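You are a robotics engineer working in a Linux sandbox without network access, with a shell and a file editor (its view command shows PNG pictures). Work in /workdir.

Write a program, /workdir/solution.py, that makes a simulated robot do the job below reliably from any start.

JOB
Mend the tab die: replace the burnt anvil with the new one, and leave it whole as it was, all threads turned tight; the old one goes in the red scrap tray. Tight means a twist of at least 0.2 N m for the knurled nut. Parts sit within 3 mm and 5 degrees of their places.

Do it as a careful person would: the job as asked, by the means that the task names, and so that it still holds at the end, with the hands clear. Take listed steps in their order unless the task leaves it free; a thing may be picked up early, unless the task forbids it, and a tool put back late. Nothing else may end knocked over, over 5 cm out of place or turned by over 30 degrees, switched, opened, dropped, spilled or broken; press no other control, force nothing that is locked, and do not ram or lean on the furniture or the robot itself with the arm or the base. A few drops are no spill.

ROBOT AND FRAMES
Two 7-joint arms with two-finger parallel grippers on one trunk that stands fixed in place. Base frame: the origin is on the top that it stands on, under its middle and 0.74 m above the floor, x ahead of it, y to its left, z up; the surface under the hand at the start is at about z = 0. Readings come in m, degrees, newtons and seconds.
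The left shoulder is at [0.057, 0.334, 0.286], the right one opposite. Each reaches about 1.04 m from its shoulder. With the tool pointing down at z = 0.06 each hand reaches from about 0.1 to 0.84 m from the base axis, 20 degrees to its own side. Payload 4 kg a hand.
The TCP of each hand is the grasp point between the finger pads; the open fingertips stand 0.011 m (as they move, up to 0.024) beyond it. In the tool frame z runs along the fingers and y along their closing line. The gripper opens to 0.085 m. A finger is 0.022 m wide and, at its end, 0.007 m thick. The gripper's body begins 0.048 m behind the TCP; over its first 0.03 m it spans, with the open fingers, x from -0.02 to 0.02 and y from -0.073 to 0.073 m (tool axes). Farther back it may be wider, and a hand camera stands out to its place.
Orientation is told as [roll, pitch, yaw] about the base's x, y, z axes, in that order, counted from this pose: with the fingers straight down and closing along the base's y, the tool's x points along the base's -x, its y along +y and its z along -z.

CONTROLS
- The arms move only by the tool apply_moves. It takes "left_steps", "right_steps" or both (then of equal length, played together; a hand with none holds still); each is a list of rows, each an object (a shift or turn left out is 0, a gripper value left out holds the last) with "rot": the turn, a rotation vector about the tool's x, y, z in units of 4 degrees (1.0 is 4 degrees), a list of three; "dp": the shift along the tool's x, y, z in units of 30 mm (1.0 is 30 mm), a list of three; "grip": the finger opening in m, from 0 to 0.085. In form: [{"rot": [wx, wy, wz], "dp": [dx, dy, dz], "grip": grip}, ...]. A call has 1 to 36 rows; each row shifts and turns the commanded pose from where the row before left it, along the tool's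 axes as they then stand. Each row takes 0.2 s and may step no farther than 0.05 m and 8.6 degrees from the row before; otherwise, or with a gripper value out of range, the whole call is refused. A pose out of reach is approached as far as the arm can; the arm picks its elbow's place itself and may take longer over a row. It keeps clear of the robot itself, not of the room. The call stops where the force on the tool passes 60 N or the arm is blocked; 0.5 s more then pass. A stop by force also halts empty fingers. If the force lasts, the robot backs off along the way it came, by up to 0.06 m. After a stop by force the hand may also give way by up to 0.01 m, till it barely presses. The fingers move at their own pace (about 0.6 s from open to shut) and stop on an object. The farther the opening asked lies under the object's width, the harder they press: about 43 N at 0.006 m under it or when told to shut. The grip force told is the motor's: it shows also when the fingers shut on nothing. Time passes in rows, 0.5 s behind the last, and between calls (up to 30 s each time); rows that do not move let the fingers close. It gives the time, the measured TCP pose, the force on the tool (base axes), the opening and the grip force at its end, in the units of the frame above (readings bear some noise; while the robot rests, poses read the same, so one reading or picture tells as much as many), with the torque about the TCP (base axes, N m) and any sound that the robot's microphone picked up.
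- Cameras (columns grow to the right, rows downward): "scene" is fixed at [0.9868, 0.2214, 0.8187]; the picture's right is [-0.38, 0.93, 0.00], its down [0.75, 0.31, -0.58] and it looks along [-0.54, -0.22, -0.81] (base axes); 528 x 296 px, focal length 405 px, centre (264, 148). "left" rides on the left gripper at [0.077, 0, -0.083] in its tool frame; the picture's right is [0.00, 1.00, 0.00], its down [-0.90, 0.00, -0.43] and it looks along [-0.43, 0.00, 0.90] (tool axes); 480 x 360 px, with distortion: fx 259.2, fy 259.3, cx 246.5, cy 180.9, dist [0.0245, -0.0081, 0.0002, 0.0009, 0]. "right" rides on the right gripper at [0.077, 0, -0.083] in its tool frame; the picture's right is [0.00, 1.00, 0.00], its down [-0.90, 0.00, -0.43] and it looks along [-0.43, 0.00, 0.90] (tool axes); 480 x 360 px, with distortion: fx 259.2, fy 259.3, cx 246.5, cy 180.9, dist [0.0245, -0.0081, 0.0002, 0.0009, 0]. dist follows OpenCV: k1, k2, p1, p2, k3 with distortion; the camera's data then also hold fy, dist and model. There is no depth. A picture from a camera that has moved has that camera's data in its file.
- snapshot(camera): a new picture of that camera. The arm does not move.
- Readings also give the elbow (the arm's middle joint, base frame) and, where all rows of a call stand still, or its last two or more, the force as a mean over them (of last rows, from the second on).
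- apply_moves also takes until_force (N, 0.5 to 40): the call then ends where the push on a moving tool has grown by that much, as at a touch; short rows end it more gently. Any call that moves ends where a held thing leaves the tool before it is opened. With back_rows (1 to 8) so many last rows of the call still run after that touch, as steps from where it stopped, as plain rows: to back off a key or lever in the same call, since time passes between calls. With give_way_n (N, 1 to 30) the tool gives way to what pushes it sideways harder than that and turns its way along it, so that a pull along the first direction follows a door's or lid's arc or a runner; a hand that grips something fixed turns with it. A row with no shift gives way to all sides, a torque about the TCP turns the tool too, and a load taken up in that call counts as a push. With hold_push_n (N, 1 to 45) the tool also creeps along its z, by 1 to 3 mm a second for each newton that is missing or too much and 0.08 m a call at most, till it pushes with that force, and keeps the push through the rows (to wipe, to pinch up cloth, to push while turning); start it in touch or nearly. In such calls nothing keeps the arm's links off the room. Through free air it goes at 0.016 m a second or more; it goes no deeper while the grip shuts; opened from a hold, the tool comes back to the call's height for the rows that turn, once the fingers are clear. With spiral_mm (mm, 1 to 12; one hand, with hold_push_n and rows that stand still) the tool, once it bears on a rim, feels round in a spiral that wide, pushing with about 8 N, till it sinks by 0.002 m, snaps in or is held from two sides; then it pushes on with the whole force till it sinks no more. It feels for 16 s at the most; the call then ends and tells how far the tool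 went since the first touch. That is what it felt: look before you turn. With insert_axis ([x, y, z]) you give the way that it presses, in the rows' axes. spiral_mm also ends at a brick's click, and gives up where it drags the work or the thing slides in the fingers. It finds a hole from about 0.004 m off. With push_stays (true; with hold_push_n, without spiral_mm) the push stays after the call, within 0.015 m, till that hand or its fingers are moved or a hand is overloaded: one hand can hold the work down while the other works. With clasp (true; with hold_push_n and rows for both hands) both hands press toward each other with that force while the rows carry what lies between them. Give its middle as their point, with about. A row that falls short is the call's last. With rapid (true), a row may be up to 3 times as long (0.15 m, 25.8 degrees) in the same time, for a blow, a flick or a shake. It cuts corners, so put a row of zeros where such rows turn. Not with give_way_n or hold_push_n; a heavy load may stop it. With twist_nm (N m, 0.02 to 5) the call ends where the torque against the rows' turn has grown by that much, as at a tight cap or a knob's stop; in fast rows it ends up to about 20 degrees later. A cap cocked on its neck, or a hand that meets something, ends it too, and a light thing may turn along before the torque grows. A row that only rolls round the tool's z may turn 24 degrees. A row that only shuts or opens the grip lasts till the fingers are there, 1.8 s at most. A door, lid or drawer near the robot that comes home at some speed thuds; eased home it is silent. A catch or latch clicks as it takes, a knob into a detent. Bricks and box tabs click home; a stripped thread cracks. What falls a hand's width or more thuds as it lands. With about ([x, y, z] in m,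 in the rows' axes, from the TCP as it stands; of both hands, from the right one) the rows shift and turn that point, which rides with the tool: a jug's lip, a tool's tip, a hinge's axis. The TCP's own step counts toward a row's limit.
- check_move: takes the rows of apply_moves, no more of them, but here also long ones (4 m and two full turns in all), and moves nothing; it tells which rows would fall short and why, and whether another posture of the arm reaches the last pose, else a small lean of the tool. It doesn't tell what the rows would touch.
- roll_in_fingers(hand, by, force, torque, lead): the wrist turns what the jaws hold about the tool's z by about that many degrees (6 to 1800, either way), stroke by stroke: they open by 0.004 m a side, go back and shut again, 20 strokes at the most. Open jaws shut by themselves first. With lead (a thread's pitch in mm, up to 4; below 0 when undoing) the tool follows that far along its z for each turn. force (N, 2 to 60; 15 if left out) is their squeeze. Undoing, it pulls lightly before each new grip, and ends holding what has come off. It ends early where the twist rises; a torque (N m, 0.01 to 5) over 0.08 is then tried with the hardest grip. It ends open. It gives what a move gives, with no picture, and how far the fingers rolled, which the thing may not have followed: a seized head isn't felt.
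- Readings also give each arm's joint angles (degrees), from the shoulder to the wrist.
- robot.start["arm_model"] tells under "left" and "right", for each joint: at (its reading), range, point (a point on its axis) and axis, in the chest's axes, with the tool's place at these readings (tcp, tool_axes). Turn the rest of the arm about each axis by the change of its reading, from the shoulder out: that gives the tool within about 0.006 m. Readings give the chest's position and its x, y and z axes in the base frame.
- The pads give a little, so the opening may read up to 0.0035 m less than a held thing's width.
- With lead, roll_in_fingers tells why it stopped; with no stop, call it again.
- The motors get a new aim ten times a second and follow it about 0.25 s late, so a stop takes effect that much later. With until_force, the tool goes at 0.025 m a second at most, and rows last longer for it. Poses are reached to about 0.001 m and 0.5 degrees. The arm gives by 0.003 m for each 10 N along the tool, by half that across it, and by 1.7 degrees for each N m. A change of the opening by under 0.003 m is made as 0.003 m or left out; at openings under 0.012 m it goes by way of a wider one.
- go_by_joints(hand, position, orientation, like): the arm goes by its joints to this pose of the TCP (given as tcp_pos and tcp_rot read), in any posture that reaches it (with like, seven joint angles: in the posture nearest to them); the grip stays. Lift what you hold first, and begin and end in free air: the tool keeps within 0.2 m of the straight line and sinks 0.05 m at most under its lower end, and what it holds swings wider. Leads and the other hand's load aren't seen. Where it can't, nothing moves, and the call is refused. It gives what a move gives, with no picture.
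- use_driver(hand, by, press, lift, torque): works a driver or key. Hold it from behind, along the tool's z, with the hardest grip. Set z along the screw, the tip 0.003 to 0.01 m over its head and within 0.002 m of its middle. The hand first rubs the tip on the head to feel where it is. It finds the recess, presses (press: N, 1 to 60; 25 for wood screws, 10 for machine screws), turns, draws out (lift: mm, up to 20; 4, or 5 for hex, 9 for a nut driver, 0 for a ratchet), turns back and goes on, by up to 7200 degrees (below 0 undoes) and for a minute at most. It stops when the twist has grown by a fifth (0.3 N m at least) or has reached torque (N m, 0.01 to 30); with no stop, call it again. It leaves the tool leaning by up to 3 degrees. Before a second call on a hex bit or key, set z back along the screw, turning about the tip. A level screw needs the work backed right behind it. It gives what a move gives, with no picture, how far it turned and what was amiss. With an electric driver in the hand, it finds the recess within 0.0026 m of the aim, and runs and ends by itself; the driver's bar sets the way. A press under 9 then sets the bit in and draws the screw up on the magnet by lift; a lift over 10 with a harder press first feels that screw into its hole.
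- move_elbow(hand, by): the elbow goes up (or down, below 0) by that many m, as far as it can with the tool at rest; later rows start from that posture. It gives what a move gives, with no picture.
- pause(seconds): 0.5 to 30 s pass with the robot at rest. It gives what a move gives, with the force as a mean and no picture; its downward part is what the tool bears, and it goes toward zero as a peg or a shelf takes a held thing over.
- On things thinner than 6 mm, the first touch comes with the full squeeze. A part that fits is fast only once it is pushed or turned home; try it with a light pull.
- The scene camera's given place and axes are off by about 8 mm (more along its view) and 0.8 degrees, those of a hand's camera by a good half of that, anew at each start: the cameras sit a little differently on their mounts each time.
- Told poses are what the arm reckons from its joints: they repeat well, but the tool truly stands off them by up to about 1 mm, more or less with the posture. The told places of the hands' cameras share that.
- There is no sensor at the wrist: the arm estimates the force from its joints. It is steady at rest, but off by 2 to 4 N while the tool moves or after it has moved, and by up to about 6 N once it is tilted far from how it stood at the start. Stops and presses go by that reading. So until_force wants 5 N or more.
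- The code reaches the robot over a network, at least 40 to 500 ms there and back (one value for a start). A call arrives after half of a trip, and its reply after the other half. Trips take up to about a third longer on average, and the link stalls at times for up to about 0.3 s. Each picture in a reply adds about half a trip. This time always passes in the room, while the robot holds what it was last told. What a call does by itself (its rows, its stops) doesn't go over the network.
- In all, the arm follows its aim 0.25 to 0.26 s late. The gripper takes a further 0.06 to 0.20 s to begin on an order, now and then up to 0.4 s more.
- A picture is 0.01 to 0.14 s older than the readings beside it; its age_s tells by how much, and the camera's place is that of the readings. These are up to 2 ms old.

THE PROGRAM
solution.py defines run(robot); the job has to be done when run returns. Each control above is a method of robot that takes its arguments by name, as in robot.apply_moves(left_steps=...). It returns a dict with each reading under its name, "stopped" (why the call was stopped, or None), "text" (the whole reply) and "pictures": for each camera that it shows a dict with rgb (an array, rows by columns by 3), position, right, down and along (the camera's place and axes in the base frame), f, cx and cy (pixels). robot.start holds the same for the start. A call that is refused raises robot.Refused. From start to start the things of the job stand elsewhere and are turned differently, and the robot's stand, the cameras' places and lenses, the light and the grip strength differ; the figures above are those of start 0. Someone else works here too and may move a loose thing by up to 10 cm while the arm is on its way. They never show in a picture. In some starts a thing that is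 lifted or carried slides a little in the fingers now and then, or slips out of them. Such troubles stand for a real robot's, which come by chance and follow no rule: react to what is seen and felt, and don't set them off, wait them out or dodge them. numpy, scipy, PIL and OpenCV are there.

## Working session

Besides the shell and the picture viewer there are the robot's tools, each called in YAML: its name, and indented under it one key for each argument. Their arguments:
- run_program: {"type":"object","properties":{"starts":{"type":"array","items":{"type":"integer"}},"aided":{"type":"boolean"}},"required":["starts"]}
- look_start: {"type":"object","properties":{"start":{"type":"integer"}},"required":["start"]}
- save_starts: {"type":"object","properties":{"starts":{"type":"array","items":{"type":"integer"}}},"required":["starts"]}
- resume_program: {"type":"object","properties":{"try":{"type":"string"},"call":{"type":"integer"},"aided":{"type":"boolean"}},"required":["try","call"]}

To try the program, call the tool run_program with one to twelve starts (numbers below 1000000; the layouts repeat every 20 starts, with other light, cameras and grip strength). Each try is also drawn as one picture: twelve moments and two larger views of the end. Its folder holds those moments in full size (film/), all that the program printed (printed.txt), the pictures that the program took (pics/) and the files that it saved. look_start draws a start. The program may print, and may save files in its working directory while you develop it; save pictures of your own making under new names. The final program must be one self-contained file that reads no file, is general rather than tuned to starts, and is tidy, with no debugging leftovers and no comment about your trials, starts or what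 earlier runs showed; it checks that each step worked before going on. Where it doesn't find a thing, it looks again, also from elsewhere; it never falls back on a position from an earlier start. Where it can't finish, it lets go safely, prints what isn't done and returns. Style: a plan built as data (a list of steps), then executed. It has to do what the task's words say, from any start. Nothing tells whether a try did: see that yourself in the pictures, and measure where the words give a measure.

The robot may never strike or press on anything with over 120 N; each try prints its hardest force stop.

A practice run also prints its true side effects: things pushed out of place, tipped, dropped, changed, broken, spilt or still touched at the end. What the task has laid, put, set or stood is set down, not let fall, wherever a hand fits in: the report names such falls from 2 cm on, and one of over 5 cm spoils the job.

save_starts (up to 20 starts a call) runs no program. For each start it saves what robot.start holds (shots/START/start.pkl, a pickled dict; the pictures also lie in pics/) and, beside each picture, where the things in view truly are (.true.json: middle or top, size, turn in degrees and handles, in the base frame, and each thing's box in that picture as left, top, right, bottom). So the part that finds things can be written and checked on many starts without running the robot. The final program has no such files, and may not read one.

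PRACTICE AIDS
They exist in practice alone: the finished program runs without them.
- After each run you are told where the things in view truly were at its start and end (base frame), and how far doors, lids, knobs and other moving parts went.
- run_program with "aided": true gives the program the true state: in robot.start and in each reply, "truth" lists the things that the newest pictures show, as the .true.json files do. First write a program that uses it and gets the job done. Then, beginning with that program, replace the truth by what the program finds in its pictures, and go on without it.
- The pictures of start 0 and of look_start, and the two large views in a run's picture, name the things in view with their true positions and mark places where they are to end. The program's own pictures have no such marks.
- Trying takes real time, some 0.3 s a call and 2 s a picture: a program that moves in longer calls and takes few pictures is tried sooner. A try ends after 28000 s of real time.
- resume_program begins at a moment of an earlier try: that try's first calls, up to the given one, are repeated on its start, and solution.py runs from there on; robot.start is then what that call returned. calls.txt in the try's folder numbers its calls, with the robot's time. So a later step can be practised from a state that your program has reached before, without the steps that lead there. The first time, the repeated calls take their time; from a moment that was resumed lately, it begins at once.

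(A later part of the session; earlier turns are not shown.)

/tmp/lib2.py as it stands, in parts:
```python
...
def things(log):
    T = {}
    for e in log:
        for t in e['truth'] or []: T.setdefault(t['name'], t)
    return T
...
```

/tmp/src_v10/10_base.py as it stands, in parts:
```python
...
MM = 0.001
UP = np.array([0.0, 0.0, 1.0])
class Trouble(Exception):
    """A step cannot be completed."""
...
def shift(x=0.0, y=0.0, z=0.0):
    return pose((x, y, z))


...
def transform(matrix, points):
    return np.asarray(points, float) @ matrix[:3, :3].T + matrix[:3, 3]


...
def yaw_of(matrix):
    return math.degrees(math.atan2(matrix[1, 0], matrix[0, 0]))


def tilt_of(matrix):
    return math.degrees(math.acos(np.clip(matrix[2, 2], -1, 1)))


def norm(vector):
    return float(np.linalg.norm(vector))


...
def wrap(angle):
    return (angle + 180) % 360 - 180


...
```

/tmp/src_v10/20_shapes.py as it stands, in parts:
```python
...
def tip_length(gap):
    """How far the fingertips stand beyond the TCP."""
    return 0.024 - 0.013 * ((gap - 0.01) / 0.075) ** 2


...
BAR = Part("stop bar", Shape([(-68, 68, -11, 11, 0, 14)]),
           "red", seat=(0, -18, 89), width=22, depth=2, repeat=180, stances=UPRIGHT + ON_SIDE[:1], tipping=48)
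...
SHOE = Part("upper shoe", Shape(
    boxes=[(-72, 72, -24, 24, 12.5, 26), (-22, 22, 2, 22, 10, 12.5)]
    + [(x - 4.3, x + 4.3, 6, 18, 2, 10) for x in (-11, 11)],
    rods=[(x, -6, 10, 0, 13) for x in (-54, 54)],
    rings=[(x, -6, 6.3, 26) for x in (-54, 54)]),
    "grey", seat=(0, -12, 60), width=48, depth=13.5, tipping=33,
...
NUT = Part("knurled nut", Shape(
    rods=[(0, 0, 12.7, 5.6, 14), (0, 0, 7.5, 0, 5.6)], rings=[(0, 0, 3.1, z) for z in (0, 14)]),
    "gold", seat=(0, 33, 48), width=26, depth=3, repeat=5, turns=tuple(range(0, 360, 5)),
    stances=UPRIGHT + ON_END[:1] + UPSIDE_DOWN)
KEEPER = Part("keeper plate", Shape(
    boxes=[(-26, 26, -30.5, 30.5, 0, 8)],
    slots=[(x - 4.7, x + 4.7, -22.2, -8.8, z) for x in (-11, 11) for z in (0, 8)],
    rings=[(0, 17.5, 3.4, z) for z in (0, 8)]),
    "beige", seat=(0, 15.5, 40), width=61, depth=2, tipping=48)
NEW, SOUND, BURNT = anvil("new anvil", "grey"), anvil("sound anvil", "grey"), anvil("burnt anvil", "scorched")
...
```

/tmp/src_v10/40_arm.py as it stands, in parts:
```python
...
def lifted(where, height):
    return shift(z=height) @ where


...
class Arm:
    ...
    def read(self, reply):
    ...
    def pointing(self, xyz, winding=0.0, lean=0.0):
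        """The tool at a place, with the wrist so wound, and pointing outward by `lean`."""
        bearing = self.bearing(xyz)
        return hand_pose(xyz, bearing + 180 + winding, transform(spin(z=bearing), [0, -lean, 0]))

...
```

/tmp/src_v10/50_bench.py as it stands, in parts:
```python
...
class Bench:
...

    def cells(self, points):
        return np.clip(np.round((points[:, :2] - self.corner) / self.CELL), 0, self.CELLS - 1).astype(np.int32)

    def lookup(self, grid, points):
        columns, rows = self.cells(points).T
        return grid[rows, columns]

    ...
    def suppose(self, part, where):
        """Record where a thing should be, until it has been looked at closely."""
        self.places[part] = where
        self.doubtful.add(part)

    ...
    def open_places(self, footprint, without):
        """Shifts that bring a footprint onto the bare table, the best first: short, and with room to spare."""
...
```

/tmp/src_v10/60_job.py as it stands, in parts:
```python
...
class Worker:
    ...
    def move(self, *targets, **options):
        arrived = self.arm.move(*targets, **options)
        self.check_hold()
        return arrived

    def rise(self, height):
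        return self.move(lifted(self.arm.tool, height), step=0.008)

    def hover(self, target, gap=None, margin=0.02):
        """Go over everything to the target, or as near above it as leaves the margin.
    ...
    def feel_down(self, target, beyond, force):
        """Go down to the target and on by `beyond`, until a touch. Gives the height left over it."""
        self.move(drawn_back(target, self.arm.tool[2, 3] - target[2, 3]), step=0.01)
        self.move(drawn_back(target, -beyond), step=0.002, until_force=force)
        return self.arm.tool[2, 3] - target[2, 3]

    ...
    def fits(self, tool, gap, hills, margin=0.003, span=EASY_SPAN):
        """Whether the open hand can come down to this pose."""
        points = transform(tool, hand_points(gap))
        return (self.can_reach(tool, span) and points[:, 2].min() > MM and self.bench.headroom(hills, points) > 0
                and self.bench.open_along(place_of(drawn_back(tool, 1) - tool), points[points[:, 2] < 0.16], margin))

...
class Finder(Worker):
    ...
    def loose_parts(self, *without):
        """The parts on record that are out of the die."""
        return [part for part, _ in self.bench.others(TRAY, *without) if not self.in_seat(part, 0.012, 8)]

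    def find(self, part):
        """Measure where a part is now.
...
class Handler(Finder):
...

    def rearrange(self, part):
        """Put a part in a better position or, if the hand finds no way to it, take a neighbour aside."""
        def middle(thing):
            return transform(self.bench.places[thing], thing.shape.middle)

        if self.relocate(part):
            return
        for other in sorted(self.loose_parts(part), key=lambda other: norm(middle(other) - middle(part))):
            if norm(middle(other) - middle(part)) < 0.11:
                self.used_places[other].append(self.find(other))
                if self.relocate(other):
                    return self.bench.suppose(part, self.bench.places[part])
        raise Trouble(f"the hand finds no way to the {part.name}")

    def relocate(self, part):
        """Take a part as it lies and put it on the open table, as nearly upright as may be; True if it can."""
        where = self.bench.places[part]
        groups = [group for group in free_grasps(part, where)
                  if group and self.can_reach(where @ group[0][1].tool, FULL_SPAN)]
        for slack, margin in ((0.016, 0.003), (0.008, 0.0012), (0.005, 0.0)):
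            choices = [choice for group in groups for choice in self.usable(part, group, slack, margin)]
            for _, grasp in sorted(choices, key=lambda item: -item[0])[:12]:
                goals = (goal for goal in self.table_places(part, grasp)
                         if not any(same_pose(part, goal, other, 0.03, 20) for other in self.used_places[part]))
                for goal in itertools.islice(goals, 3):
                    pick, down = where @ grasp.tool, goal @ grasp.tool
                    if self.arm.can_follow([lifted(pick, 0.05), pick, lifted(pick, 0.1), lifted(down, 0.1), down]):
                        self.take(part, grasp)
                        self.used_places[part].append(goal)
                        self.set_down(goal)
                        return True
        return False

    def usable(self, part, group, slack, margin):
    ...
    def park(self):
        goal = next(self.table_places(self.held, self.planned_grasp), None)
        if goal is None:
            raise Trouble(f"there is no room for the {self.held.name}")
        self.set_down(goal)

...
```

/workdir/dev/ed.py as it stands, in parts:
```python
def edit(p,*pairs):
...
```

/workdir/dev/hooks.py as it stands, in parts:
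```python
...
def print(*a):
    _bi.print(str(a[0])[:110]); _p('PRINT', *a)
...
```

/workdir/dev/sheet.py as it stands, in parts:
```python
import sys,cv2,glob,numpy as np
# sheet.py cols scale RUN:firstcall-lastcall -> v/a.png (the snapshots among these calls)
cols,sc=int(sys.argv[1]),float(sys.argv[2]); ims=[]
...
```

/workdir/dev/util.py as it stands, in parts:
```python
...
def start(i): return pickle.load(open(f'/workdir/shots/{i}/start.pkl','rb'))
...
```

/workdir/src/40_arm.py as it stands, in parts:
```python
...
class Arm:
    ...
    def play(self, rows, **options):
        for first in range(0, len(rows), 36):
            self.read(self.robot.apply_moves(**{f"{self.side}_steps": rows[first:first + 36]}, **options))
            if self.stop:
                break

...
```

View /workdir/v/a.png

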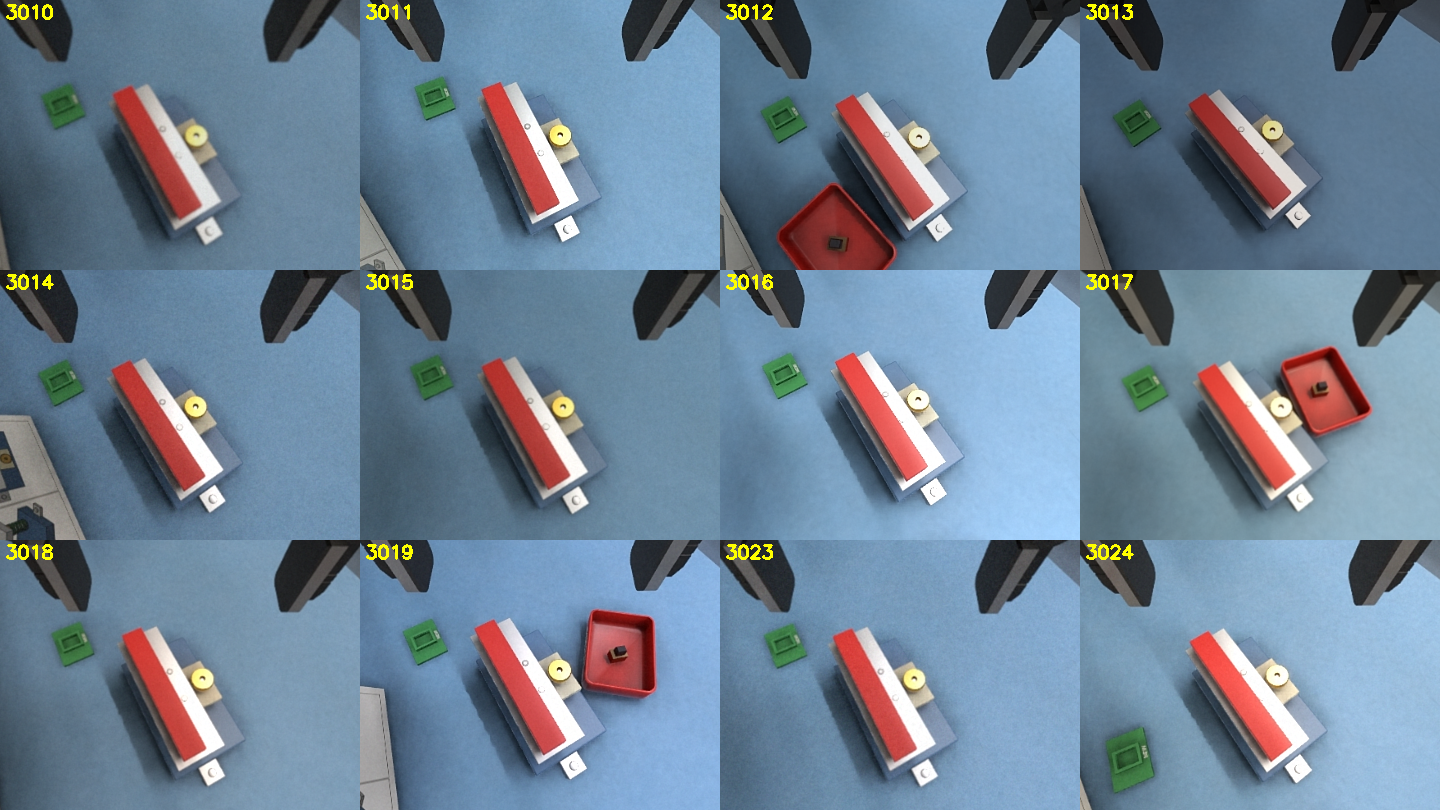

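run_program:
  starts: [3020,3021,3022,3025,3026,3027,3028,3029,3030,3042,3044,3048]

```text
start 3020: the program ran to its end; ended at 821 s after 265 calls; force stops 0; side effects: none; picture: runs/052_start3020/film.png
truly, at the start (base frame, m): anvil middle [0.511, 0.025, 0.038], turned -180.0 degrees; new anvil middle [0.423, -0.079, 0.014], turned -96.0 degrees; keeper plate middle [0.5, 0.041, 0.044], turned -180.0 degrees; upper die shoe middle [0.5, 0.013, 0.073], turned -180.0 degrees; knurled nut middle [0.5, 0.058, 0.055], turned -180.0 degrees; stop bar middle [0.5, 0.007, 0.096], turned 180.0 degrees; burnt anvil middle [0.489, 0.025, 0.038], turned -180.0 degrees; red scrap tray top [0.715, -0.03, 0.004], turned -177.0 degrees; die leaflet middle [0.441, -0.297, 0.133], turned 165.0 degrees; anvil holder middle [0.35, -0.065, 0.005], turned 180.0 degrees; scrap tray middle [0.715, -0.03, 0.015], turned -177.0 degrees
truly, at the end (base frame, m): keeper plate middle [0.501, 0.04, 0.044], turned -180.0 degrees; upper die shoe middle [0.5, 0.013, 0.073], turned 180.0 degrees; knurled nut middle [0.5, 0.058, 0.055], turned -54.0 degrees; stop bar middle [0.5, 0.007, 0.096], turned 180.0 degrees; burnt anvil middle [0.707, -0.025, 0.018], turned 116.0 degrees; red scrap tray top [0.715, -0.03, 0.004], turned -177.0 degrees; anvil holder middle [0.35, -0.065, 0.005], turned 180.0 degrees; scrap tray middle [0.715, -0.03, 0.015], turned -177.0 degrees; die leaflet middle [0.441, -0.297, 0.133], turned 165.0 degrees
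The die is mended.

start 3021: the program ran to its end; ended at 837 s after 256 calls; force stops 0; side effects: none; picture: runs/052_start3021/film.png
truly, at the start (base frame, m): new anvil middle [0.587, 0.003, 0.014], turned 86.0 degrees; keeper plate middle [0.5, 0.091, 0.044], turned -180.0 degrees; upper die shoe middle [0.5, 0.063, 0.073], turned -180.0 degrees; knurled nut middle [0.5, 0.108, 0.055], turned -180.0 degrees; stop bar middle [0.5, 0.057, 0.096], turned 180.0 degrees; red scrap tray top [0.715, 0.02, 0.004], turned -177.0 degrees; anvil holder middle [0.35, -0.015, 0.005], turned 180.0 degrees; die leaflet middle [0.592, -0.294, 0.133], turned 179.0 degrees; scrap tray middle [0.715, 0.02, 0.015], turned -177.0 degrees
truly, at the end (base frame, m): keeper plate middle [0.501, 0.09, 0.044], turned -180.0 degrees; upper die shoe middle [0.514, -0.155, 0.013], turned 178.0 degrees; knurled nut middle [0.5, 0.108, 0.055], turned -63.0 degrees; stop bar middle [0.486, 0.194, 0.007], turned 180.0 degrees; burnt anvil middle [0.717, 0.021, 0.018], turned 155.0 degrees; red scrap tray top [0.715, 0.02, 0.004], turned -177.0 degrees; die leaflet middle [0.592, -0.294, 0.133], turned 179.0 degrees; anvil holder middle [0.35, -0.015, 0.005], turned 180.0 degrees; scrap tray middle [0.715, 0.02, 0.015], turned -177.0 degrees
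put back the upper shoe: the upper shoe is no longer where it was
put back the upper shoe: the hand finds no way to the upper shoe
put back the upper shoe: the hand finds no way to the upper shoe
put back the upper shoe: the hand finds no way to the upper shoe
put back the upper shoe: the hand finds no way to the upper shoe
put back the upper shoe: the hand finds no way to the upper shoe
put back the upper shoe: the hand finds no way to the upper shoe
Not done: put back the upper shoe; press the stop bar home; see that the burnt anvil is still in the tray; take the hand clear.

start 3022: the program ran to its end; ended at 861 s after 263 calls; force stops 0; side effects: none; picture: runs/052_start3022/film.png
truly, at the start (base frame, m): anvil middle [0.45, 0.343, 0.038], turned -135.0 degrees; new anvil middle [0.48, 0.451, 0.014], turned -115.0 degrees; keeper plate middle [0.431, 0.347, 0.044], turned -135.0 degrees; upper die shoe middle [0.45, 0.327, 0.073], turned -135.0 degrees; knurled nut middle [0.419, 0.359, 0.055], turned -135.0 degrees; stop bar middle [0.455, 0.323, 0.096], turned -135.0 degrees; burnt anvil middle [0.434, 0.328, 0.038], turned -135.0 degrees; red scrap tray top [0.633, 0.449, 0.004], turned -132.0 degrees; scrap tray middle [0.633, 0.449, 0.015], turned -132.0 degrees; anvil holder middle [0.4, 0.166, 0.005], turned -135.0 degrees; die leaflet middle [0.691, 0.107, 0.133], turned -150.0 degrees
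truly, at the end (base frame, m): keeper plate middle [0.431, 0.348, 0.044], turned -135.0 degrees; upper die shoe middle [0.451, 0.327, 0.073], turned -135.0 degrees; knurled nut middle [0.419, 0.359, 0.055], turned -8.0 degrees; stop bar middle [0.455, 0.323, 0.096], turned -135.0 degrees; burnt anvil middle [0.634, 0.448, 0.018], turned -169.0 degrees; red scrap tray top [0.633, 0.449, 0.004], turned -132.0 degrees; anvil holder middle [0.4, 0.166, 0.005], turned -135.0 degrees; scrap tray middle [0.633, 0.449, 0.015], turned -132.0 degrees; die leaflet middle [0.691, 0.107, 0.133], turned -150.0 degrees
The die is mended.

start 3025: the program ran to its end; ended at 845 s after 269 calls; force stops 0; side effects: none; picture: runs/052_start3025/film.png
truly, at the start (base frame, m): anvil middle [0.611, 0.075, 0.038], turned -180.0 degrees; new anvil middle [0.435, 0.042, 0.014], turned -172.0 degrees; keeper plate middle [0.6, 0.091, 0.044], turned -180.0 degrees; upper die shoe middle [0.6, 0.063, 0.073], turned -180.0 degrees; knurled nut middle [0.6, 0.108, 0.055], turned -180.0 degrees; stop bar middle [0.6, 0.057, 0.096], turned 180.0 degrees; burnt anvil middle [0.589, 0.075, 0.038], turned -180.0 degrees; red scrap tray top [0.575, -0.053, 0.004], turned 161.0 degrees; die leaflet middle [0.54, -0.252, 0.133], turned -175.0 degrees; anvil holder middle [0.45, -0.015, 0.005], turned 180.0 degrees; scrap tray middle [0.575, -0.053, 0.015], turned 161.0 degrees
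truly, at the end (base frame, m): keeper plate middle [0.601, 0.09, 0.044], turned 180.0 degrees; upper die shoe middle [0.6, 0.063, 0.073], turned -180.0 degrees; knurled nut middle [0.6, 0.108, 0.055], turned -86.0 degrees; stop bar middle [0.6, 0.057, 0.096], turned 180.0 degrees; burnt anvil middle [0.577, -0.053, 0.018], turned 144.0 degrees; red scrap tray top [0.575, -0.053, 0.004], turned 161.0 degrees; scrap tray middle [0.575, -0.053, 0.015], turned 161.0 degrees; anvil holder middle [0.45, -0.015, 0.005], turned 180.0 degrees; die leaflet middle [0.54, -0.252, 0.133], turned -175.0 degrees
The die is mended.

start 3026: the program ran to its end; ended at 1006 s after 296 calls; force stops 0; side effects: none; picture: runs/052_start3026/film.png
truly, at the start (base frame, m): anvil middle [0.511, 0.025, 0.038], turned -180.0 degrees; new anvil middle [0.503, -0.114, 0.014], turned 77.0 degrees; keeper plate middle [0.5, 0.041, 0.044], turned -180.0 degrees; upper die shoe middle [0.5, 0.013, 0.073], turned -180.0 degrees; knurled nut middle [0.5, 0.058, 0.055], turned -180.0 degrees; stop bar middle [0.5, 0.007, 0.096], turned 180.0 degrees; burnt anvil middle [0.489, 0.025, 0.038], turned -180.0 degrees; red scrap tray top [0.715, -0.03, 0.004], turned -177.0 degrees; die leaflet middle [0.54, -0.299, 0.133], turned 174.0 degrees; anvil holder middle [0.35, -0.065, 0.005], turned 180.0 degrees; scrap tray middle [0.715, -0.03, 0.015], turned -177.0 degrees
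truly, at the end (base frame, m): keeper plate middle [0.5, 0.041, 0.044], turned -180.0 degrees; upper die shoe middle [0.5, 0.013, 0.073], turned -180.0 degrees; knurled nut middle [0.5, 0.058, 0.055], turned -62.0 degrees; stop bar middle [0.5, 0.007, 0.096], turned -180.0 degrees; burnt anvil middle [0.705, -0.027, 0.018], turned 115.0 degrees; red scrap tray top [0.715, -0.03, 0.004], turned -177.0 degrees; anvil holder middle [0.35, -0.065, 0.005], turned 180.0 degrees; scrap tray middle [0.715, -0.03, 0.015], turned -177.0 degrees; die leaflet middle [0.54, -0.299, 0.133], turned 174.0 degrees
take off the stop bar: the stop bar slipped out of the fingers
take off the keeper plate: the keeper plate slipped out of the fingers
The die is mended.

start 3027: the program ran to its end; ended at 797 s after 263 calls; force stops 0; side effects: none; picture: runs/052_start3027/film.png
truly, at the start (base frame, m): new anvil middle [0.537, 0.209, 0.014], turned -6.0 degrees; keeper plate middle [0.6, 0.091, 0.044], turned -180.0 degrees; upper die shoe middle [0.6, 0.063, 0.073], turned -180.0 degrees; knurled nut middle [0.6, 0.108, 0.055], turned -180.0 degrees; stop bar middle [0.6, 0.057, 0.096], turned 180.0 degrees; red scrap tray top [0.815, 0.02, 0.004], turned -177.0 degrees; die leaflet middle [0.641, -0.211, 0.133], turned -179.0 degrees; anvil holder middle [0.45, -0.015, 0.005], turned 180.0 degrees
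truly, at the end (base frame, m): keeper plate middle [0.601, 0.09, 0.044], turned 180.0 degrees; upper die shoe middle [0.6, 0.063, 0.073], turned -180.0 degrees; knurled nut middle [0.6, 0.108, 0.055], turned -82.0 degrees; stop bar middle [0.6, 0.057, 0.096], turned 180.0 degrees; burnt anvil middle [0.81, 0.021, 0.018], turned 88.0 degrees; red scrap tray top [0.815, 0.02, 0.004], turned -177.0 degrees; anvil holder middle [0.45, -0.015, 0.005], turned 180.0 degrees; scrap tray middle [0.815, 0.02, 0.015], turned -177.0 degrees; die leaflet middle [0.641, -0.211, 0.133], turned -179.0 degrees
The die is mended.

start 3028: the program ran to its end; ended at 891 s after 278 calls; force stops 0; side effects: none; picture: runs/052_start3028/film.png
truly, at the start (base frame, m): anvil middle [0.379, 0.273, 0.038], turned -135.0 degrees; new anvil middle [0.468, 0.262, 0.014], turned -96.0 degrees; keeper plate middle [0.36, 0.276, 0.044], turned -135.0 degrees; upper die shoe middle [0.38, 0.257, 0.073], turned -135.0 degrees; knurled nut middle [0.348, 0.288, 0.055], turned -135.0 degrees; stop bar middle [0.384, 0.252, 0.096], turned -135.0 degrees; burnt anvil middle [0.364, 0.257, 0.038], turned -135.0 degrees; red scrap tray top [0.562, 0.378, 0.004], turned -132.0 degrees; die leaflet middle [0.582, -0.001, 0.133], turned -119.0 degrees; anvil holder middle [0.329, 0.095, 0.005], turned -135.0 degrees; scrap tray middle [0.562, 0.378, 0.015], turned -132.0 degrees
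truly, at the end (base frame, m): keeper plate middle [0.361, 0.276, 0.044], turned -135.0 degrees; upper die shoe middle [0.38, 0.257, 0.073], turned -135.0 degrees; knurled nut middle [0.348, 0.288, 0.055], turned -12.0 degrees; stop bar middle [0.384, 0.252, 0.096], turned -135.0 degrees; burnt anvil middle [0.561, 0.375, 0.018], turned -176.0 degrees; red scrap tray top [0.562, 0.378, 0.004], turned -132.0 degrees; anvil holder middle [0.329, 0.095, 0.005], turned -135.0 degrees; scrap tray middle [0.562, 0.378, 0.015], turned -132.0 degrees; die leaflet middle [0.582, -0.001, 0.133], turned -119.0 degrees
The die is mended.

start 3029: the program ran to its end; ended at 1004 s after 298 calls; force stops 0; side effects: none; picture: runs/052_start3029/film.png
truly, at the start (base frame, m): anvil middle [0.344, 0.237, 0.038], turned -135.0 degrees; new anvil middle [0.418, 0.131, 0.014], turned 145.0 degrees; keeper plate middle [0.325, 0.241, 0.044], turned -135.0 degrees; upper die shoe middle [0.344, 0.221, 0.073], turned -135.0 degrees; knurled nut middle [0.313, 0.253, 0.055], turned -135.0 degrees; stop bar middle [0.349, 0.217, 0.096], turned -135.0 degrees; burnt anvil middle [0.328, 0.222, 0.038], turned -135.0 degrees; red scrap tray top [0.527, 0.343, 0.004], turned -132.0 degrees; die leaflet middle [0.529, -0.07, 0.133], turned -143.0 degrees; anvil holder middle [0.293, 0.06, 0.005], turned -135.0 degrees
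truly, at the end (base frame, m): keeper plate middle [0.326, 0.241, 0.044], turned -135.0 degrees; upper die shoe middle [0.345, 0.221, 0.073], turned -135.0 degrees; knurled nut middle [0.313, 0.253, 0.055], turned 20.0 degrees; stop bar middle [0.349, 0.217, 0.096], turned -135.0 degrees; burnt anvil middle [0.527, 0.342, 0.018], turned -179.0 degrees; red scrap tray top [0.527, 0.343, 0.004], turned -132.0 degrees; anvil holder middle [0.293, 0.06, 0.005], turned -135.0 degrees; scrap tray middle [0.527, 0.343, 0.015], turned -132.0 degrees; die leaflet middle [0.529, -0.07, 0.133], turned -143.0 degrees
put back the keeper plate: the keeper plate slipped out of the fingers
The die is mended.

start 3030: the program ran to its end; ended at 869 s after 293 calls; force stops 0; side effects: none; picture: runs/052_start3030/film.png
truly, at the start (base frame, m): new anvil middle [0.713, 0.061, 0.01], turned -27.0 degrees; keeper plate middle [0.6, 0.041, 0.044], turned -180.0 degrees; upper die shoe middle [0.6, 0.013, 0.073], turned -180.0 degrees; knurled nut middle [0.6, 0.058, 0.055], turned -180.0 degrees; stop bar middle [0.6, 0.007, 0.096], turned 180.0 degrees; red scrap tray top [0.815, -0.03, 0.004], turned -177.0 degrees; die leaflet middle [0.506, -0.271, 0.133], turned 177.0 degrees; anvil holder middle [0.45, -0.065, 0.005], turned 180.0 degrees
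truly, at the end (base frame, m): keeper plate middle [0.601, 0.04, 0.044], turned -179.0 degrees; upper die shoe middle [0.6, 0.013, 0.073], turned 180.0 degrees; knurled nut middle [0.6, 0.058, 0.055], turned -63.0 degrees; stop bar middle [0.6, 0.007, 0.096], turned -180.0 degrees; burnt anvil middle [0.82, -0.034, 0.018], turned 120.0 degrees; red scrap tray top [0.815, -0.03, 0.004], turned -177.0 degrees; anvil holder middle [0.45, -0.065, 0.005], turned 180.0 degrees; scrap tray middle [0.815, -0.03, 0.015], turned -177.0 degrees; die leaflet middle [0.506, -0.271, 0.133], turned 177.0 degrees
The die is mended.

start 3042: the program ran to its end; ended at 904 s after 263 calls; force stops 0; side effects: none; picture: runs/052_start3042/film.png
truly, at the start (base frame, m): anvil middle [0.45, 0.343, 0.038], turned -135.0 degrees; new anvil middle [0.48, 0.451, 0.014], turned -115.0 degrees; keeper plate middle [0.431, 0.347, 0.044], turned -135.0 degrees; upper die shoe middle [0.45, 0.327, 0.073], turned -135.0 degrees; knurled nut middle [0.419, 0.359, 0.055], turned -135.0 degrees; stop bar middle [0.455, 0.323, 0.096], turned -135.0 degrees; burnt anvil middle [0.434, 0.328, 0.038], turned -135.0 degrees; red scrap tray top [0.633, 0.449, 0.004], turned -132.0 degrees; anvil holder middle [0.4, 0.166, 0.005], turned -135.0 degrees; die leaflet middle [0.691, 0.107, 0.133], turned -150.0 degrees; scrap tray middle [0.633, 0.449, 0.015], turned -132.0 degrees
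truly, at the end (base frame, m): keeper plate middle [0.432, 0.346, 0.044], turned -135.0 degrees; upper die shoe middle [0.451, 0.327, 0.073], turned -135.0 degrees; knurled nut middle [0.419, 0.359, 0.055], turned -2.0 degrees; stop bar middle [0.455, 0.323, 0.096], turned -135.0 degrees; burnt anvil middle [0.632, 0.448, 0.018], turned -169.0 degrees; red scrap tray top [0.633, 0.449, 0.004], turned -132.0 degrees; anvil holder middle [0.4, 0.166, 0.005], turned -135.0 degrees; scrap tray middle [0.633, 0.449, 0.015], turned -132.0 degrees; die leaflet middle [0.691, 0.107, 0.133], turned -150.0 degrees
The die is mended.

start 3044: the program ran to its end; ended at 948 s after 295 calls; force stops 0; side effects: none; picture: runs/052_start3044/film.png
truly, at the start (base frame, m): anvil middle [0.511, 0.025, 0.038], turned -180.0 degrees; new anvil middle [0.42, -0.092, 0.007], turned 163.0 degrees; keeper plate middle [0.5, 0.041, 0.044], turned -180.0 degrees; upper die shoe middle [0.5, 0.013, 0.073], turned -180.0 degrees; knurled nut middle [0.5, 0.058, 0.055], turned -180.0 degrees; stop bar middle [0.5, 0.007, 0.096], turned 180.0 degrees; burnt anvil middle [0.489, 0.025, 0.038], turned -180.0 degrees; red scrap tray top [0.715, -0.03, 0.004], turned -177.0 degrees; die leaflet middle [0.51, -0.277, 0.133], turned 179.0 degrees; anvil holder middle [0.467, -0.128, 0.005], turned 168.0 degrees; scrap tray middle [0.715, -0.03, 0.015], turned -177.0 degrees
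truly, at the end (base frame, m): keeper plate middle [0.501, 0.04, 0.044], turned -180.0 degrees; upper die shoe middle [0.5, 0.013, 0.073], turned -180.0 degrees; knurled nut middle [0.5, 0.058, 0.055], turned -56.0 degrees; stop bar middle [0.5, 0.007, 0.096], turned 180.0 degrees; burnt anvil middle [0.717, -0.032, 0.018], turned 151.0 degrees; red scrap tray top [0.715, -0.03, 0.004], turned -177.0 degrees; anvil holder middle [0.467, -0.128, 0.005], turned 168.0 degrees; scrap tray middle [0.715, -0.03, 0.015], turned -177.0 degrees; die leaflet middle [0.51, -0.277, 0.133], turned 179.0 degrees
put the burnt anvil in the scrap tray: the burnt anvil slipped out of the fingers
The die is mended.

start 3048: the program ran to its end; ended at 925 s after 294 calls; force stops 0; side effects: none; picture: runs/052_start3048/film.png
truly, at the start (base frame, m): anvil middle [0.379, 0.273, 0.038], turned -135.0 degrees; new anvil middle [0.468, 0.262, 0.014], turned -96.0 degrees; keeper plate middle [0.36, 0.276, 0.044], turned -135.0 degrees; upper die shoe middle [0.38, 0.257, 0.073], turned -135.0 degrees; knurled nut middle [0.348, 0.288, 0.055], turned -135.0 degrees; stop bar middle [0.384, 0.252, 0.096], turned -135.0 degrees; burnt anvil middle [0.364, 0.257, 0.038], turned -135.0 degrees; red scrap tray top [0.562, 0.378, 0.004], turned -132.0 degrees; die leaflet middle [0.582, -0.001, 0.133], turned -119.0 degrees; anvil holder middle [0.329, 0.095, 0.005], turned -135.0 degrees; scrap tray middle [0.562, 0.378, 0.015], turned -132.0 degrees
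truly, at the end (base frame, m): keeper plate middle [0.361, 0.276, 0.044], turned -135.0 degrees; upper die shoe middle [0.38, 0.257, 0.073], turned -135.0 degrees; knurled nut middle [0.348, 0.288, 0.055], turned -58.0 degrees; stop bar middle [0.384, 0.252, 0.096], turned -135.0 degrees; burnt anvil middle [0.563, 0.378, 0.018], turned -175.0 degrees; red scrap tray top [0.562, 0.378, 0.004], turned -132.0 degrees; anvil holder middle [0.329, 0.095, 0.005], turned -135.0 degrees; scrap tray middle [0.562, 0.378, 0.015], turned -132.0 degrees; die leaflet middle [0.582, -0.001, 0.133], turned -119.0 degrees
turn the knurled nut tight: the knurled nut is no longer where it was
The die is mended.
```

View /workdir/runs/052_start3021/film.png

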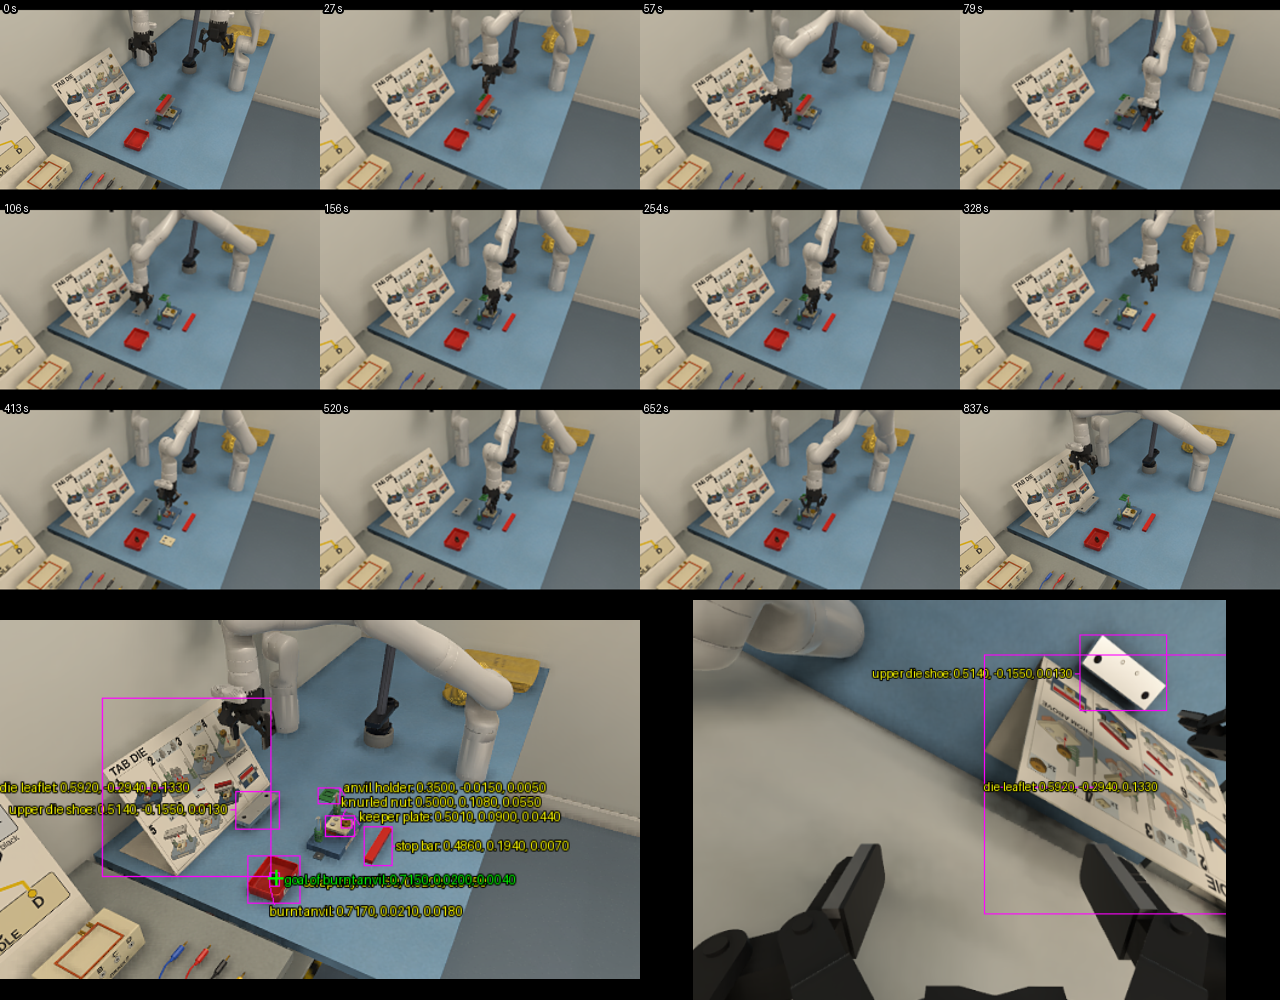

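```bash
cd /workdir && ls runs/052_start3021/pics/*.png | tail -22 | xargs -n1 basename | tr '\n' ' '; tail -48 runs/052_start3021/calls.txt | tr '\n' ';' | sed 's/apply_moves/m/g; s/snapshot/S/g'; cat dev/sheet.py
```

```text
209_left.png 211_left.png 213_left.png 215_left.png 222_left.png 227_left.png 255_left.png 257_left.png 259_left.png 261_left.png 263_left.png 267_left.png 269_left.png 271_left.png 274_left.png 276_left.png 278_left.png 282_left.png 287_left.png 291_left.png 295_left.png 299_left.png 209 676.1 s m;210 691.8 s roll_in_fingers;211 693.9 s m;212 696.7 s m;213 696.8 s S;214 700.0 s m;215 700.1 s S;216 705.1 s m;217 705.2 s S;218 709.2 s m;219 709.3 s S;220 711.2 s m;221 711.3 s S;222 712.5 s m;223 714.3 s m;224 715.8 s m;225 715.9 s S;226 719.7 s m;227 719.8 s S;228 724.8 s m;229 724.9 s S;230 757.4 s m;231 757.5 s S;232 761.3 s m;233 761.4 s S;234 766.4 s m;235 766.5 s S;236 784.2 s m;237 786.0 s m;238 788.3 s m;239 788.4 s S;240 795.4 s m;241 797.2 s m;242 798.5 s m;243 798.6 s S;244 805.4 s m;245 807.2 s m;246 808.4 s m;247 808.6 s S;248 815.4 s m;249 817.2 s m;250 818.4 s m;251 818.5 s S;252 824.2 s m;253 826.0 s m;254 827.3 s m;255 827.4 s S;256 836.6 s m;import sys,cv2,glob,numpy as np
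# sheet.py cols scale RUN:firstcall-lastcall -> v/a.png (the snapshots among these calls)
cols,sc=int(sys.argv[1]),float(sys.argv[2]); ims=[]
for a in sys.argv[3:]:
    run,idx=a.split(':')
    calls=[int(l.split()[0]) for l in open(f'/workdir/runs/{run}/calls.txt') if 'snapshot' in l]
    files=sorted(f for f in glob.glob(f'/workdir/runs/{run}/pics/*.png') if '/000_' not in f)
    assert len(calls)==len(files),(len(calls),len(files))
    for rng in idx.split(','):
        lo,hi=(list(map(int,rng.split('-')))*2)[:2]
        for c,f in zip(calls,files):
            if lo<=c<=hi:
                im=cv2.imread(f)[::-1,::-1].copy()
                im=cv2.resize(im,None,fx=sc,fy=sc,interpolation=cv2.INTER_AREA if sc<1 else cv2.INTER_CUBIC)
                cv2.putText(im,f'{run[9:]} {c}',(5,15),0,0.5,(0,255,255),1); ims.append(im)
while len(ims)%cols: ims.append(0*ims[0])
cv2.imwrite('/workdir/v/a.png',np.vstack([np.hstack(ims[i:i+cols]) for i in range(0,len(ims),cols)]))
```

```bash
cd /workdir && cat > /tmp/e.py <<'EOF'
exec(open('/workdir/dev/ed.py').read())
edit('src/60_job.py',
(('''    def rearrange(self, part):''', '''    def relocate(self, part):'''),
'''    def rearrange(self, part):
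        """Put a part in a better position. If it cannot be gripped, take a neighbour aside or drag it clear."""
        if self.relocate(part):
            return
        for other in self.loose_parts(part):
            if self.bench.between(part, other) < 0.03:
                self.used_places[other].append(self.find(other))
                if self.relocate(other):
                    return self.bench.suppose(part, self.bench.places[part])
        if not self.drag(part):
            raise Trouble(f"the hand finds no way to the {part.name}")

    def drag(self, part):
        """Draw a part onto the open table, with the shut fingertips pressed on its top; True if there is room."""
        where, hills, heights = self.bench.places[part], self.bench.hills(), self.bench.heights(part)
        skin = transform(where, part.shape.skin())
        top = skin[skin[:, 2] > skin[:, 2].max() - 3 * MM].mean(0) + tip_length(0) * UP
        ways = [offset for offset in self.bench.open_places(skin, part) if 0.03 < norm(offset) < 0.1
                and not any(self.bench.lookup(heights, skin[:, :2] + share * np.array(offset)).any()
                            for share in np.linspace(0.3, 1, 8))]
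        for offset, lean, winding in itertools.product(ways[:3], (0, 15, -15), (0, 40, -40, 80, -80, 120, -120)):
            tool = self.arm.pointing(top, winding, lean) @ shift(z=0)
            if all(self.fits(shift(*move, 0.008) @ tool, 0, hills) for move in ((0, 0), offset)):
                self.hover(lifted(tool, 0.02), 0, margin=0.004)
                self.bench.suppose(part, where)
                self.feel_down(tool, 0.008, 8)
                self.move(shift(*offset) @ self.arm.tool, step=0.004, hold_push_n=10)
                self.bench.suppose(part, shift(*offset) @ where)
                self.rise(0.03)
                return True
        return False

'''),
)
edit('src/50_bench.py',
('''    def cells(self, points):''', '''    def between(self, *pair):
        """The gap between two things."""
        a, b = (transform(self.places[part], part.shape.skin(0.01)) for part in pair)
        return np.linalg.norm(a[:, None] - b, axis=2).min()

    def cells(self, points):'''))
edit('src/60_job.py',
('''        top = skin[skin[:, 2] > skin[:, 2].max() - 3 * MM].mean(0) + tip_length(0) * UP
''', '''        top = skin[skin[:, 2] > skin[:, 2].max() - MM].mean(0)
'''),
('self.arm.pointing(top, winding, lean) @ shift(z=0)', 'self.arm.pointing(top, winding, lean) @ shift(z=-tip_length(0))'))
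EOF
python /tmp/e.py; cat > dev/n3.py <<'EOF'

# ---- drag practice (not part of the final program) ----
def _drag(job, part):
    if job.held: job.park()
    a = job.find(part); ok = job.drag(part); b = job.bench.places[part]; job.find(part); c = job.bench.places[part]
    _bi.print(part.name, ok, 'asked', ((b - a)[:2, 3] * 1000).round(), 'got', ((c - a)[:2, 3] * 1000).round(), 'yaw', round(wrap(yaw_of(c) - yaw_of(a))), 'tilt', round(tilt_of(c)))
if True:
    _run0 = run
    def run(robot):
        global PLAN
        if robot.start['pictures']['scene']['position'][0] and abs(robot.start['truth'][0].get('yaw', 0) or 0) >= 0 and _drag_start(robot):
            PLAN = PLAN[:7] + [('drag', _drag, p) for p in (SHOE, BAR, NUT, KEEPER, NEW)]
        _run0(robot)
def _drag_start(robot):
    t = next(t for t in robot.start['truth'] if t['name'] == 'new anvil')
    return abs(t['centre'][0] - 0.587) > 0.002
EOF
./build.sh hooks n3; grep -n "def run" -A12 dev/hooks.py | head -30
```

```text
1906 solution.py
60:def run(robot):
61-    try: _run(_Robot(robot))
62-    except Exception as e: _p(_tb.format_exc()); _bi.print('CRASH', repr(e)[:150])
63-    finally:
64-        job = _J['job']; _pk.dump(_LOG, open('log.pkl', 'wb'))
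65-        if job.bench: cv2.imwrite('relief.png', np.clip(np.sqrt(job.bench.relief()) * 480, 0, 255).astype(np.uint8)[::-1])
```

run_program:
  starts: [3021,2607]
  aided: true

```text
start 3021: the program ran to its end; ended at 806 s after 263 calls; force stops 0; side effects: none; picture: runs/053_start3021/film.png
truly, at the start (base frame, m): new anvil middle [0.587, 0.003, 0.014], turned 86.0 degrees; keeper plate middle [0.5, 0.091, 0.044], turned -180.0 degrees; upper die shoe middle [0.5, 0.063, 0.073], turned -180.0 degrees; knurled nut middle [0.5, 0.108, 0.055], turned -180.0 degrees; stop bar middle [0.5, 0.057, 0.096], turned 180.0 degrees; red scrap tray top [0.715, 0.02, 0.004], turned -177.0 degrees; anvil holder middle [0.35, -0.015, 0.005], turned 180.0 degrees; die leaflet middle [0.592, -0.294, 0.133], turned 179.0 degrees; scrap tray middle [0.715, 0.02, 0.015], turned -177.0 degrees
truly, at the end (base frame, m): keeper plate middle [0.501, 0.09, 0.044], turned -180.0 degrees; upper die shoe middle [0.5, 0.063, 0.073], turned 180.0 degrees; knurled nut middle [0.5, 0.108, 0.055], turned -62.0 degrees; stop bar middle [0.5, 0.057, 0.096], turned -180.0 degrees; burnt anvil middle [0.716, 0.02, 0.018], turned 154.0 degrees; red scrap tray top [0.715, 0.02, 0.004], turned -177.0 degrees; anvil holder middle [0.35, -0.015, 0.005], turned 180.0 degrees; scrap tray middle [0.715, 0.02, 0.015], turned -177.0 degrees; die leaflet middle [0.592, -0.294, 0.133], turned 179.0 degrees
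The die is mended.

start 2607: the program ran to its end; ended at 488 s after 175 calls; force stops 0; side effects: none; picture: runs/053_start2607/film.png
truly, at the start (base frame, m): new anvil middle [0.537, 0.209, 0.014], turned -6.0 degrees; keeper plate middle [0.6, 0.091, 0.044], turned -180.0 degrees; upper die shoe middle [0.6, 0.063, 0.073], turned -180.0 degrees; knurled nut middle [0.6, 0.108, 0.055], turned -180.0 degrees; stop bar middle [0.6, 0.057, 0.096], turned 180.0 degrees; red scrap tray top [0.815, 0.02, 0.004], turned -177.0 degrees; anvil holder middle [0.45, -0.015, 0.005], turned 180.0 degrees; die leaflet middle [0.641, -0.211, 0.133], turned -179.0 degrees
truly, at the end (base frame, m): anvil middle [0.611, 0.075, 0.038], turned -180.0 degrees; new anvil middle [0.539, 0.232, 0.01], turned -6.0 degrees; keeper plate middle [0.387, 0.087, 0.004], turned 180.0 degrees; upper die shoe middle [0.659, 0.21, 0.013], turned -180.0 degrees; knurled nut middle [0.465, 0.148, 0.007], turned -173.0 degrees; stop bar middle [0.608, -0.045, 0.007], turned -180.0 degrees; burnt anvil middle [0.589, 0.075, 0.038], turned 180.0 degrees; red scrap tray top [0.815, 0.02, 0.004], turned -177.0 degrees; anvil holder middle [0.45, -0.015, 0.005], turned 180.0 degrees; scrap tray middle [0.815, 0.02, 0.015], turned -177.0 degrees
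upper shoe True asked [ 0. 30.] got [-0. -0.] yaw 0 tilt 0
stop bar True asked [30.  0.] got [9. 1.] yaw 0 tilt 0
knurled nut True asked [ 0. 30.] got [-0. -1.] yaw -118 tilt 0
keeper plate True asked [-30. -15.] got [-4. -2.] yaw 0 tilt 0
new anvil True asked [ 0. 30.] got [1. 9.] yaw 179 tilt 90
The die is mended.
```

```bash
cd /workdir && sed -n '/STEP drag/,$p' runs/053_start2607/out.txt | grep -A3 -B3 "hold_push" | grep -v "judge\|picture" | cut -c1-230
```

```text
  #114 apply  [658.4 209.8  70.1] [ -0.2   0.  168.2] F [ 0.5 -1.2  1. ] gap 0.0 J 54 0 60 0 
  #115 apply {'until_force': 8} [659.2 210.2  49.8] [ -0.2   0.  168.2] F [-1.1 -1.8  1.2] gap 0.0 J 55 0 58 0 stopped in row 14 (left hand): the force on the tool changed by as much as was asked; the 
    FEEL left 0.0
  #116 apply {'hold_push_n': 10} [659.6 242.3  50.3] [ -0.3   0.3 168.4] F [-1.1 -0.7  9.1] gap 0.0 J 54 0 56 3 
  #117 apply  [658.7 239.9  74.6] [ -0.3  -0.5 168.5] F [0.2 0.5 0.5] gap 0.0 J 53 0 61 3 
  #118 apply  [658.8 240.2 139.4] [ -0.1   0.2 180. ] F [ 0.2 -1.   0.2] gap 0.0848 J 48 -2 68 -7 
--
  #127 apply  [599.2 -45.7  57.6] [  0.    0.1 144.7] F [-0.5 -0.3 -0.4] gap 0.0 J 61 4 67 -1 
  #128 apply {'until_force': 8} [599.6 -46.1  37.9] [  0.    0.  144.7] F [-0.7 -1.6  2.2] gap 0.0 J 63 4 65 -2 stopped in row 14 (left hand): the force on the tool changed by as much as was asked; the 
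    FEEL left 0.1
  #129 apply {'hold_push_n': 10} [627.  -48.2  37.7] [  0.2   0.  144.6] F [-7.1 -0.3  9.9] gap 0.0 J 67 4 70 0 
  #130 apply  [629.6 -45.8  61.5] [ -0.2   0.  144.6] F [-0.5 -0.2  1.7] gap 0.0 J 65 4 73 0 
  #131 apply  [629.6 -46.  127. ] [  -0.1    0.  -179.9] F [-0.6  0.4  0.3] gap 0.0853 J 62 -2 82 -33 
--
  #140 apply  [465.3 149.5  57.9] [  0.    0.2 155.4] F [-1.  -0.7  0.5] gap 0.0 J 38 7 37 -6 
  #141 apply {'until_force': 8} [465.2 149.7  38. ] [  0.    0.2 155.4] F [ 0.2 -1.7  2. ] gap 0.0 J 40 8 34 -6 stopped in row 13 (left hand): the force on the tool changed by as much as was asked; the 
    FEEL left 0.2
  #142 apply {'hold_push_n': 10} [465.6 180.   23.9] [ -0.3   0.1 155.4] F [-0.8 -0.9  0.6] gap 0.0 J 41 9 30 -4 
  #143 apply  [464.9 180.3  54.5] [ -0.3   0.2 155.4] F [ 0.4 -0.6  0.1] gap 0.0 J 37 8 35 -3 
  #144 apply  [464.  178.9 129.9] [  0.1   0.  158.7] F [ 1.1 -0.9  1.1] gap 0.0853 J 29 5 47 -4 
--
  #153 apply  [390.6  88.5  52.1] [  0.1  -0.1 143.5] F [ 0.2 -2.4  1.5] gap 0.0 J 36 12 33 -10 
  #154 apply {'until_force': 8} [390.7  88.6  31.8] [  0.1  -0.1 143.5] F [-0.6 -2.2  0.6] gap 0.0 J 39 12 29 -11 stopped in row 13 (left hand): the force on the tool changed by as much as was asked; the 
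    FEEL left 0.0
  #155 apply {'hold_push_n': 10} [365.   74.7  31.9] [ -0.2   0.6 143.3] F [4.6 1.4 9.5] gap 0.0 J 38 12 27 -15 
  #156 apply  [360.4  73.8  58.2] [  0.3   0.2 143.3] F [ 0.3 -1.   0. ] gap 0.0 J 34 11 31 -14 
  #157 apply  [361.2  74.1 123.8] [  -0.2    0.  -180. ] F [-0.9 -0.8  0.5] gap 0.0853 J 26 1 43 -41 
--
  #166 apply  [536.4 208.9  70.9] [ -0.1   0.  165.1] F [ 1.  -1.7  1.7] gap 0.0 J 41 4 44 -3 
  #167 apply {'until_force': 8} [537.  208.9  51.9] [ -0.1  -0.1 165.1] F [ 0.3 -0.7  2.4] gap 0.0 J 43 4 42 -3 stopped in row 14 (left hand): the force on the tool changed by as much as was asked; the 
    FEEL left 0.6
  #168 apply {'hold_push_n': 10} [536.6 238.4  43.6] [  0.    0.1 165. ] F [-2.1 -0.4  6.7] gap 0.0 J 43 4 40 0 
  #169 apply  [536.4 238.9  70.8] [ -0.1   0.  165.1] F [-0.1 -1.7  0.4] gap 0.0 J 40 4 43 1 
  #170 apply  [536.8 238.4 127.6] [  0.   -0.1 174.2] F [0.7 0.1 1. ] gap 0.0853 J 35 2 52 -6 
```

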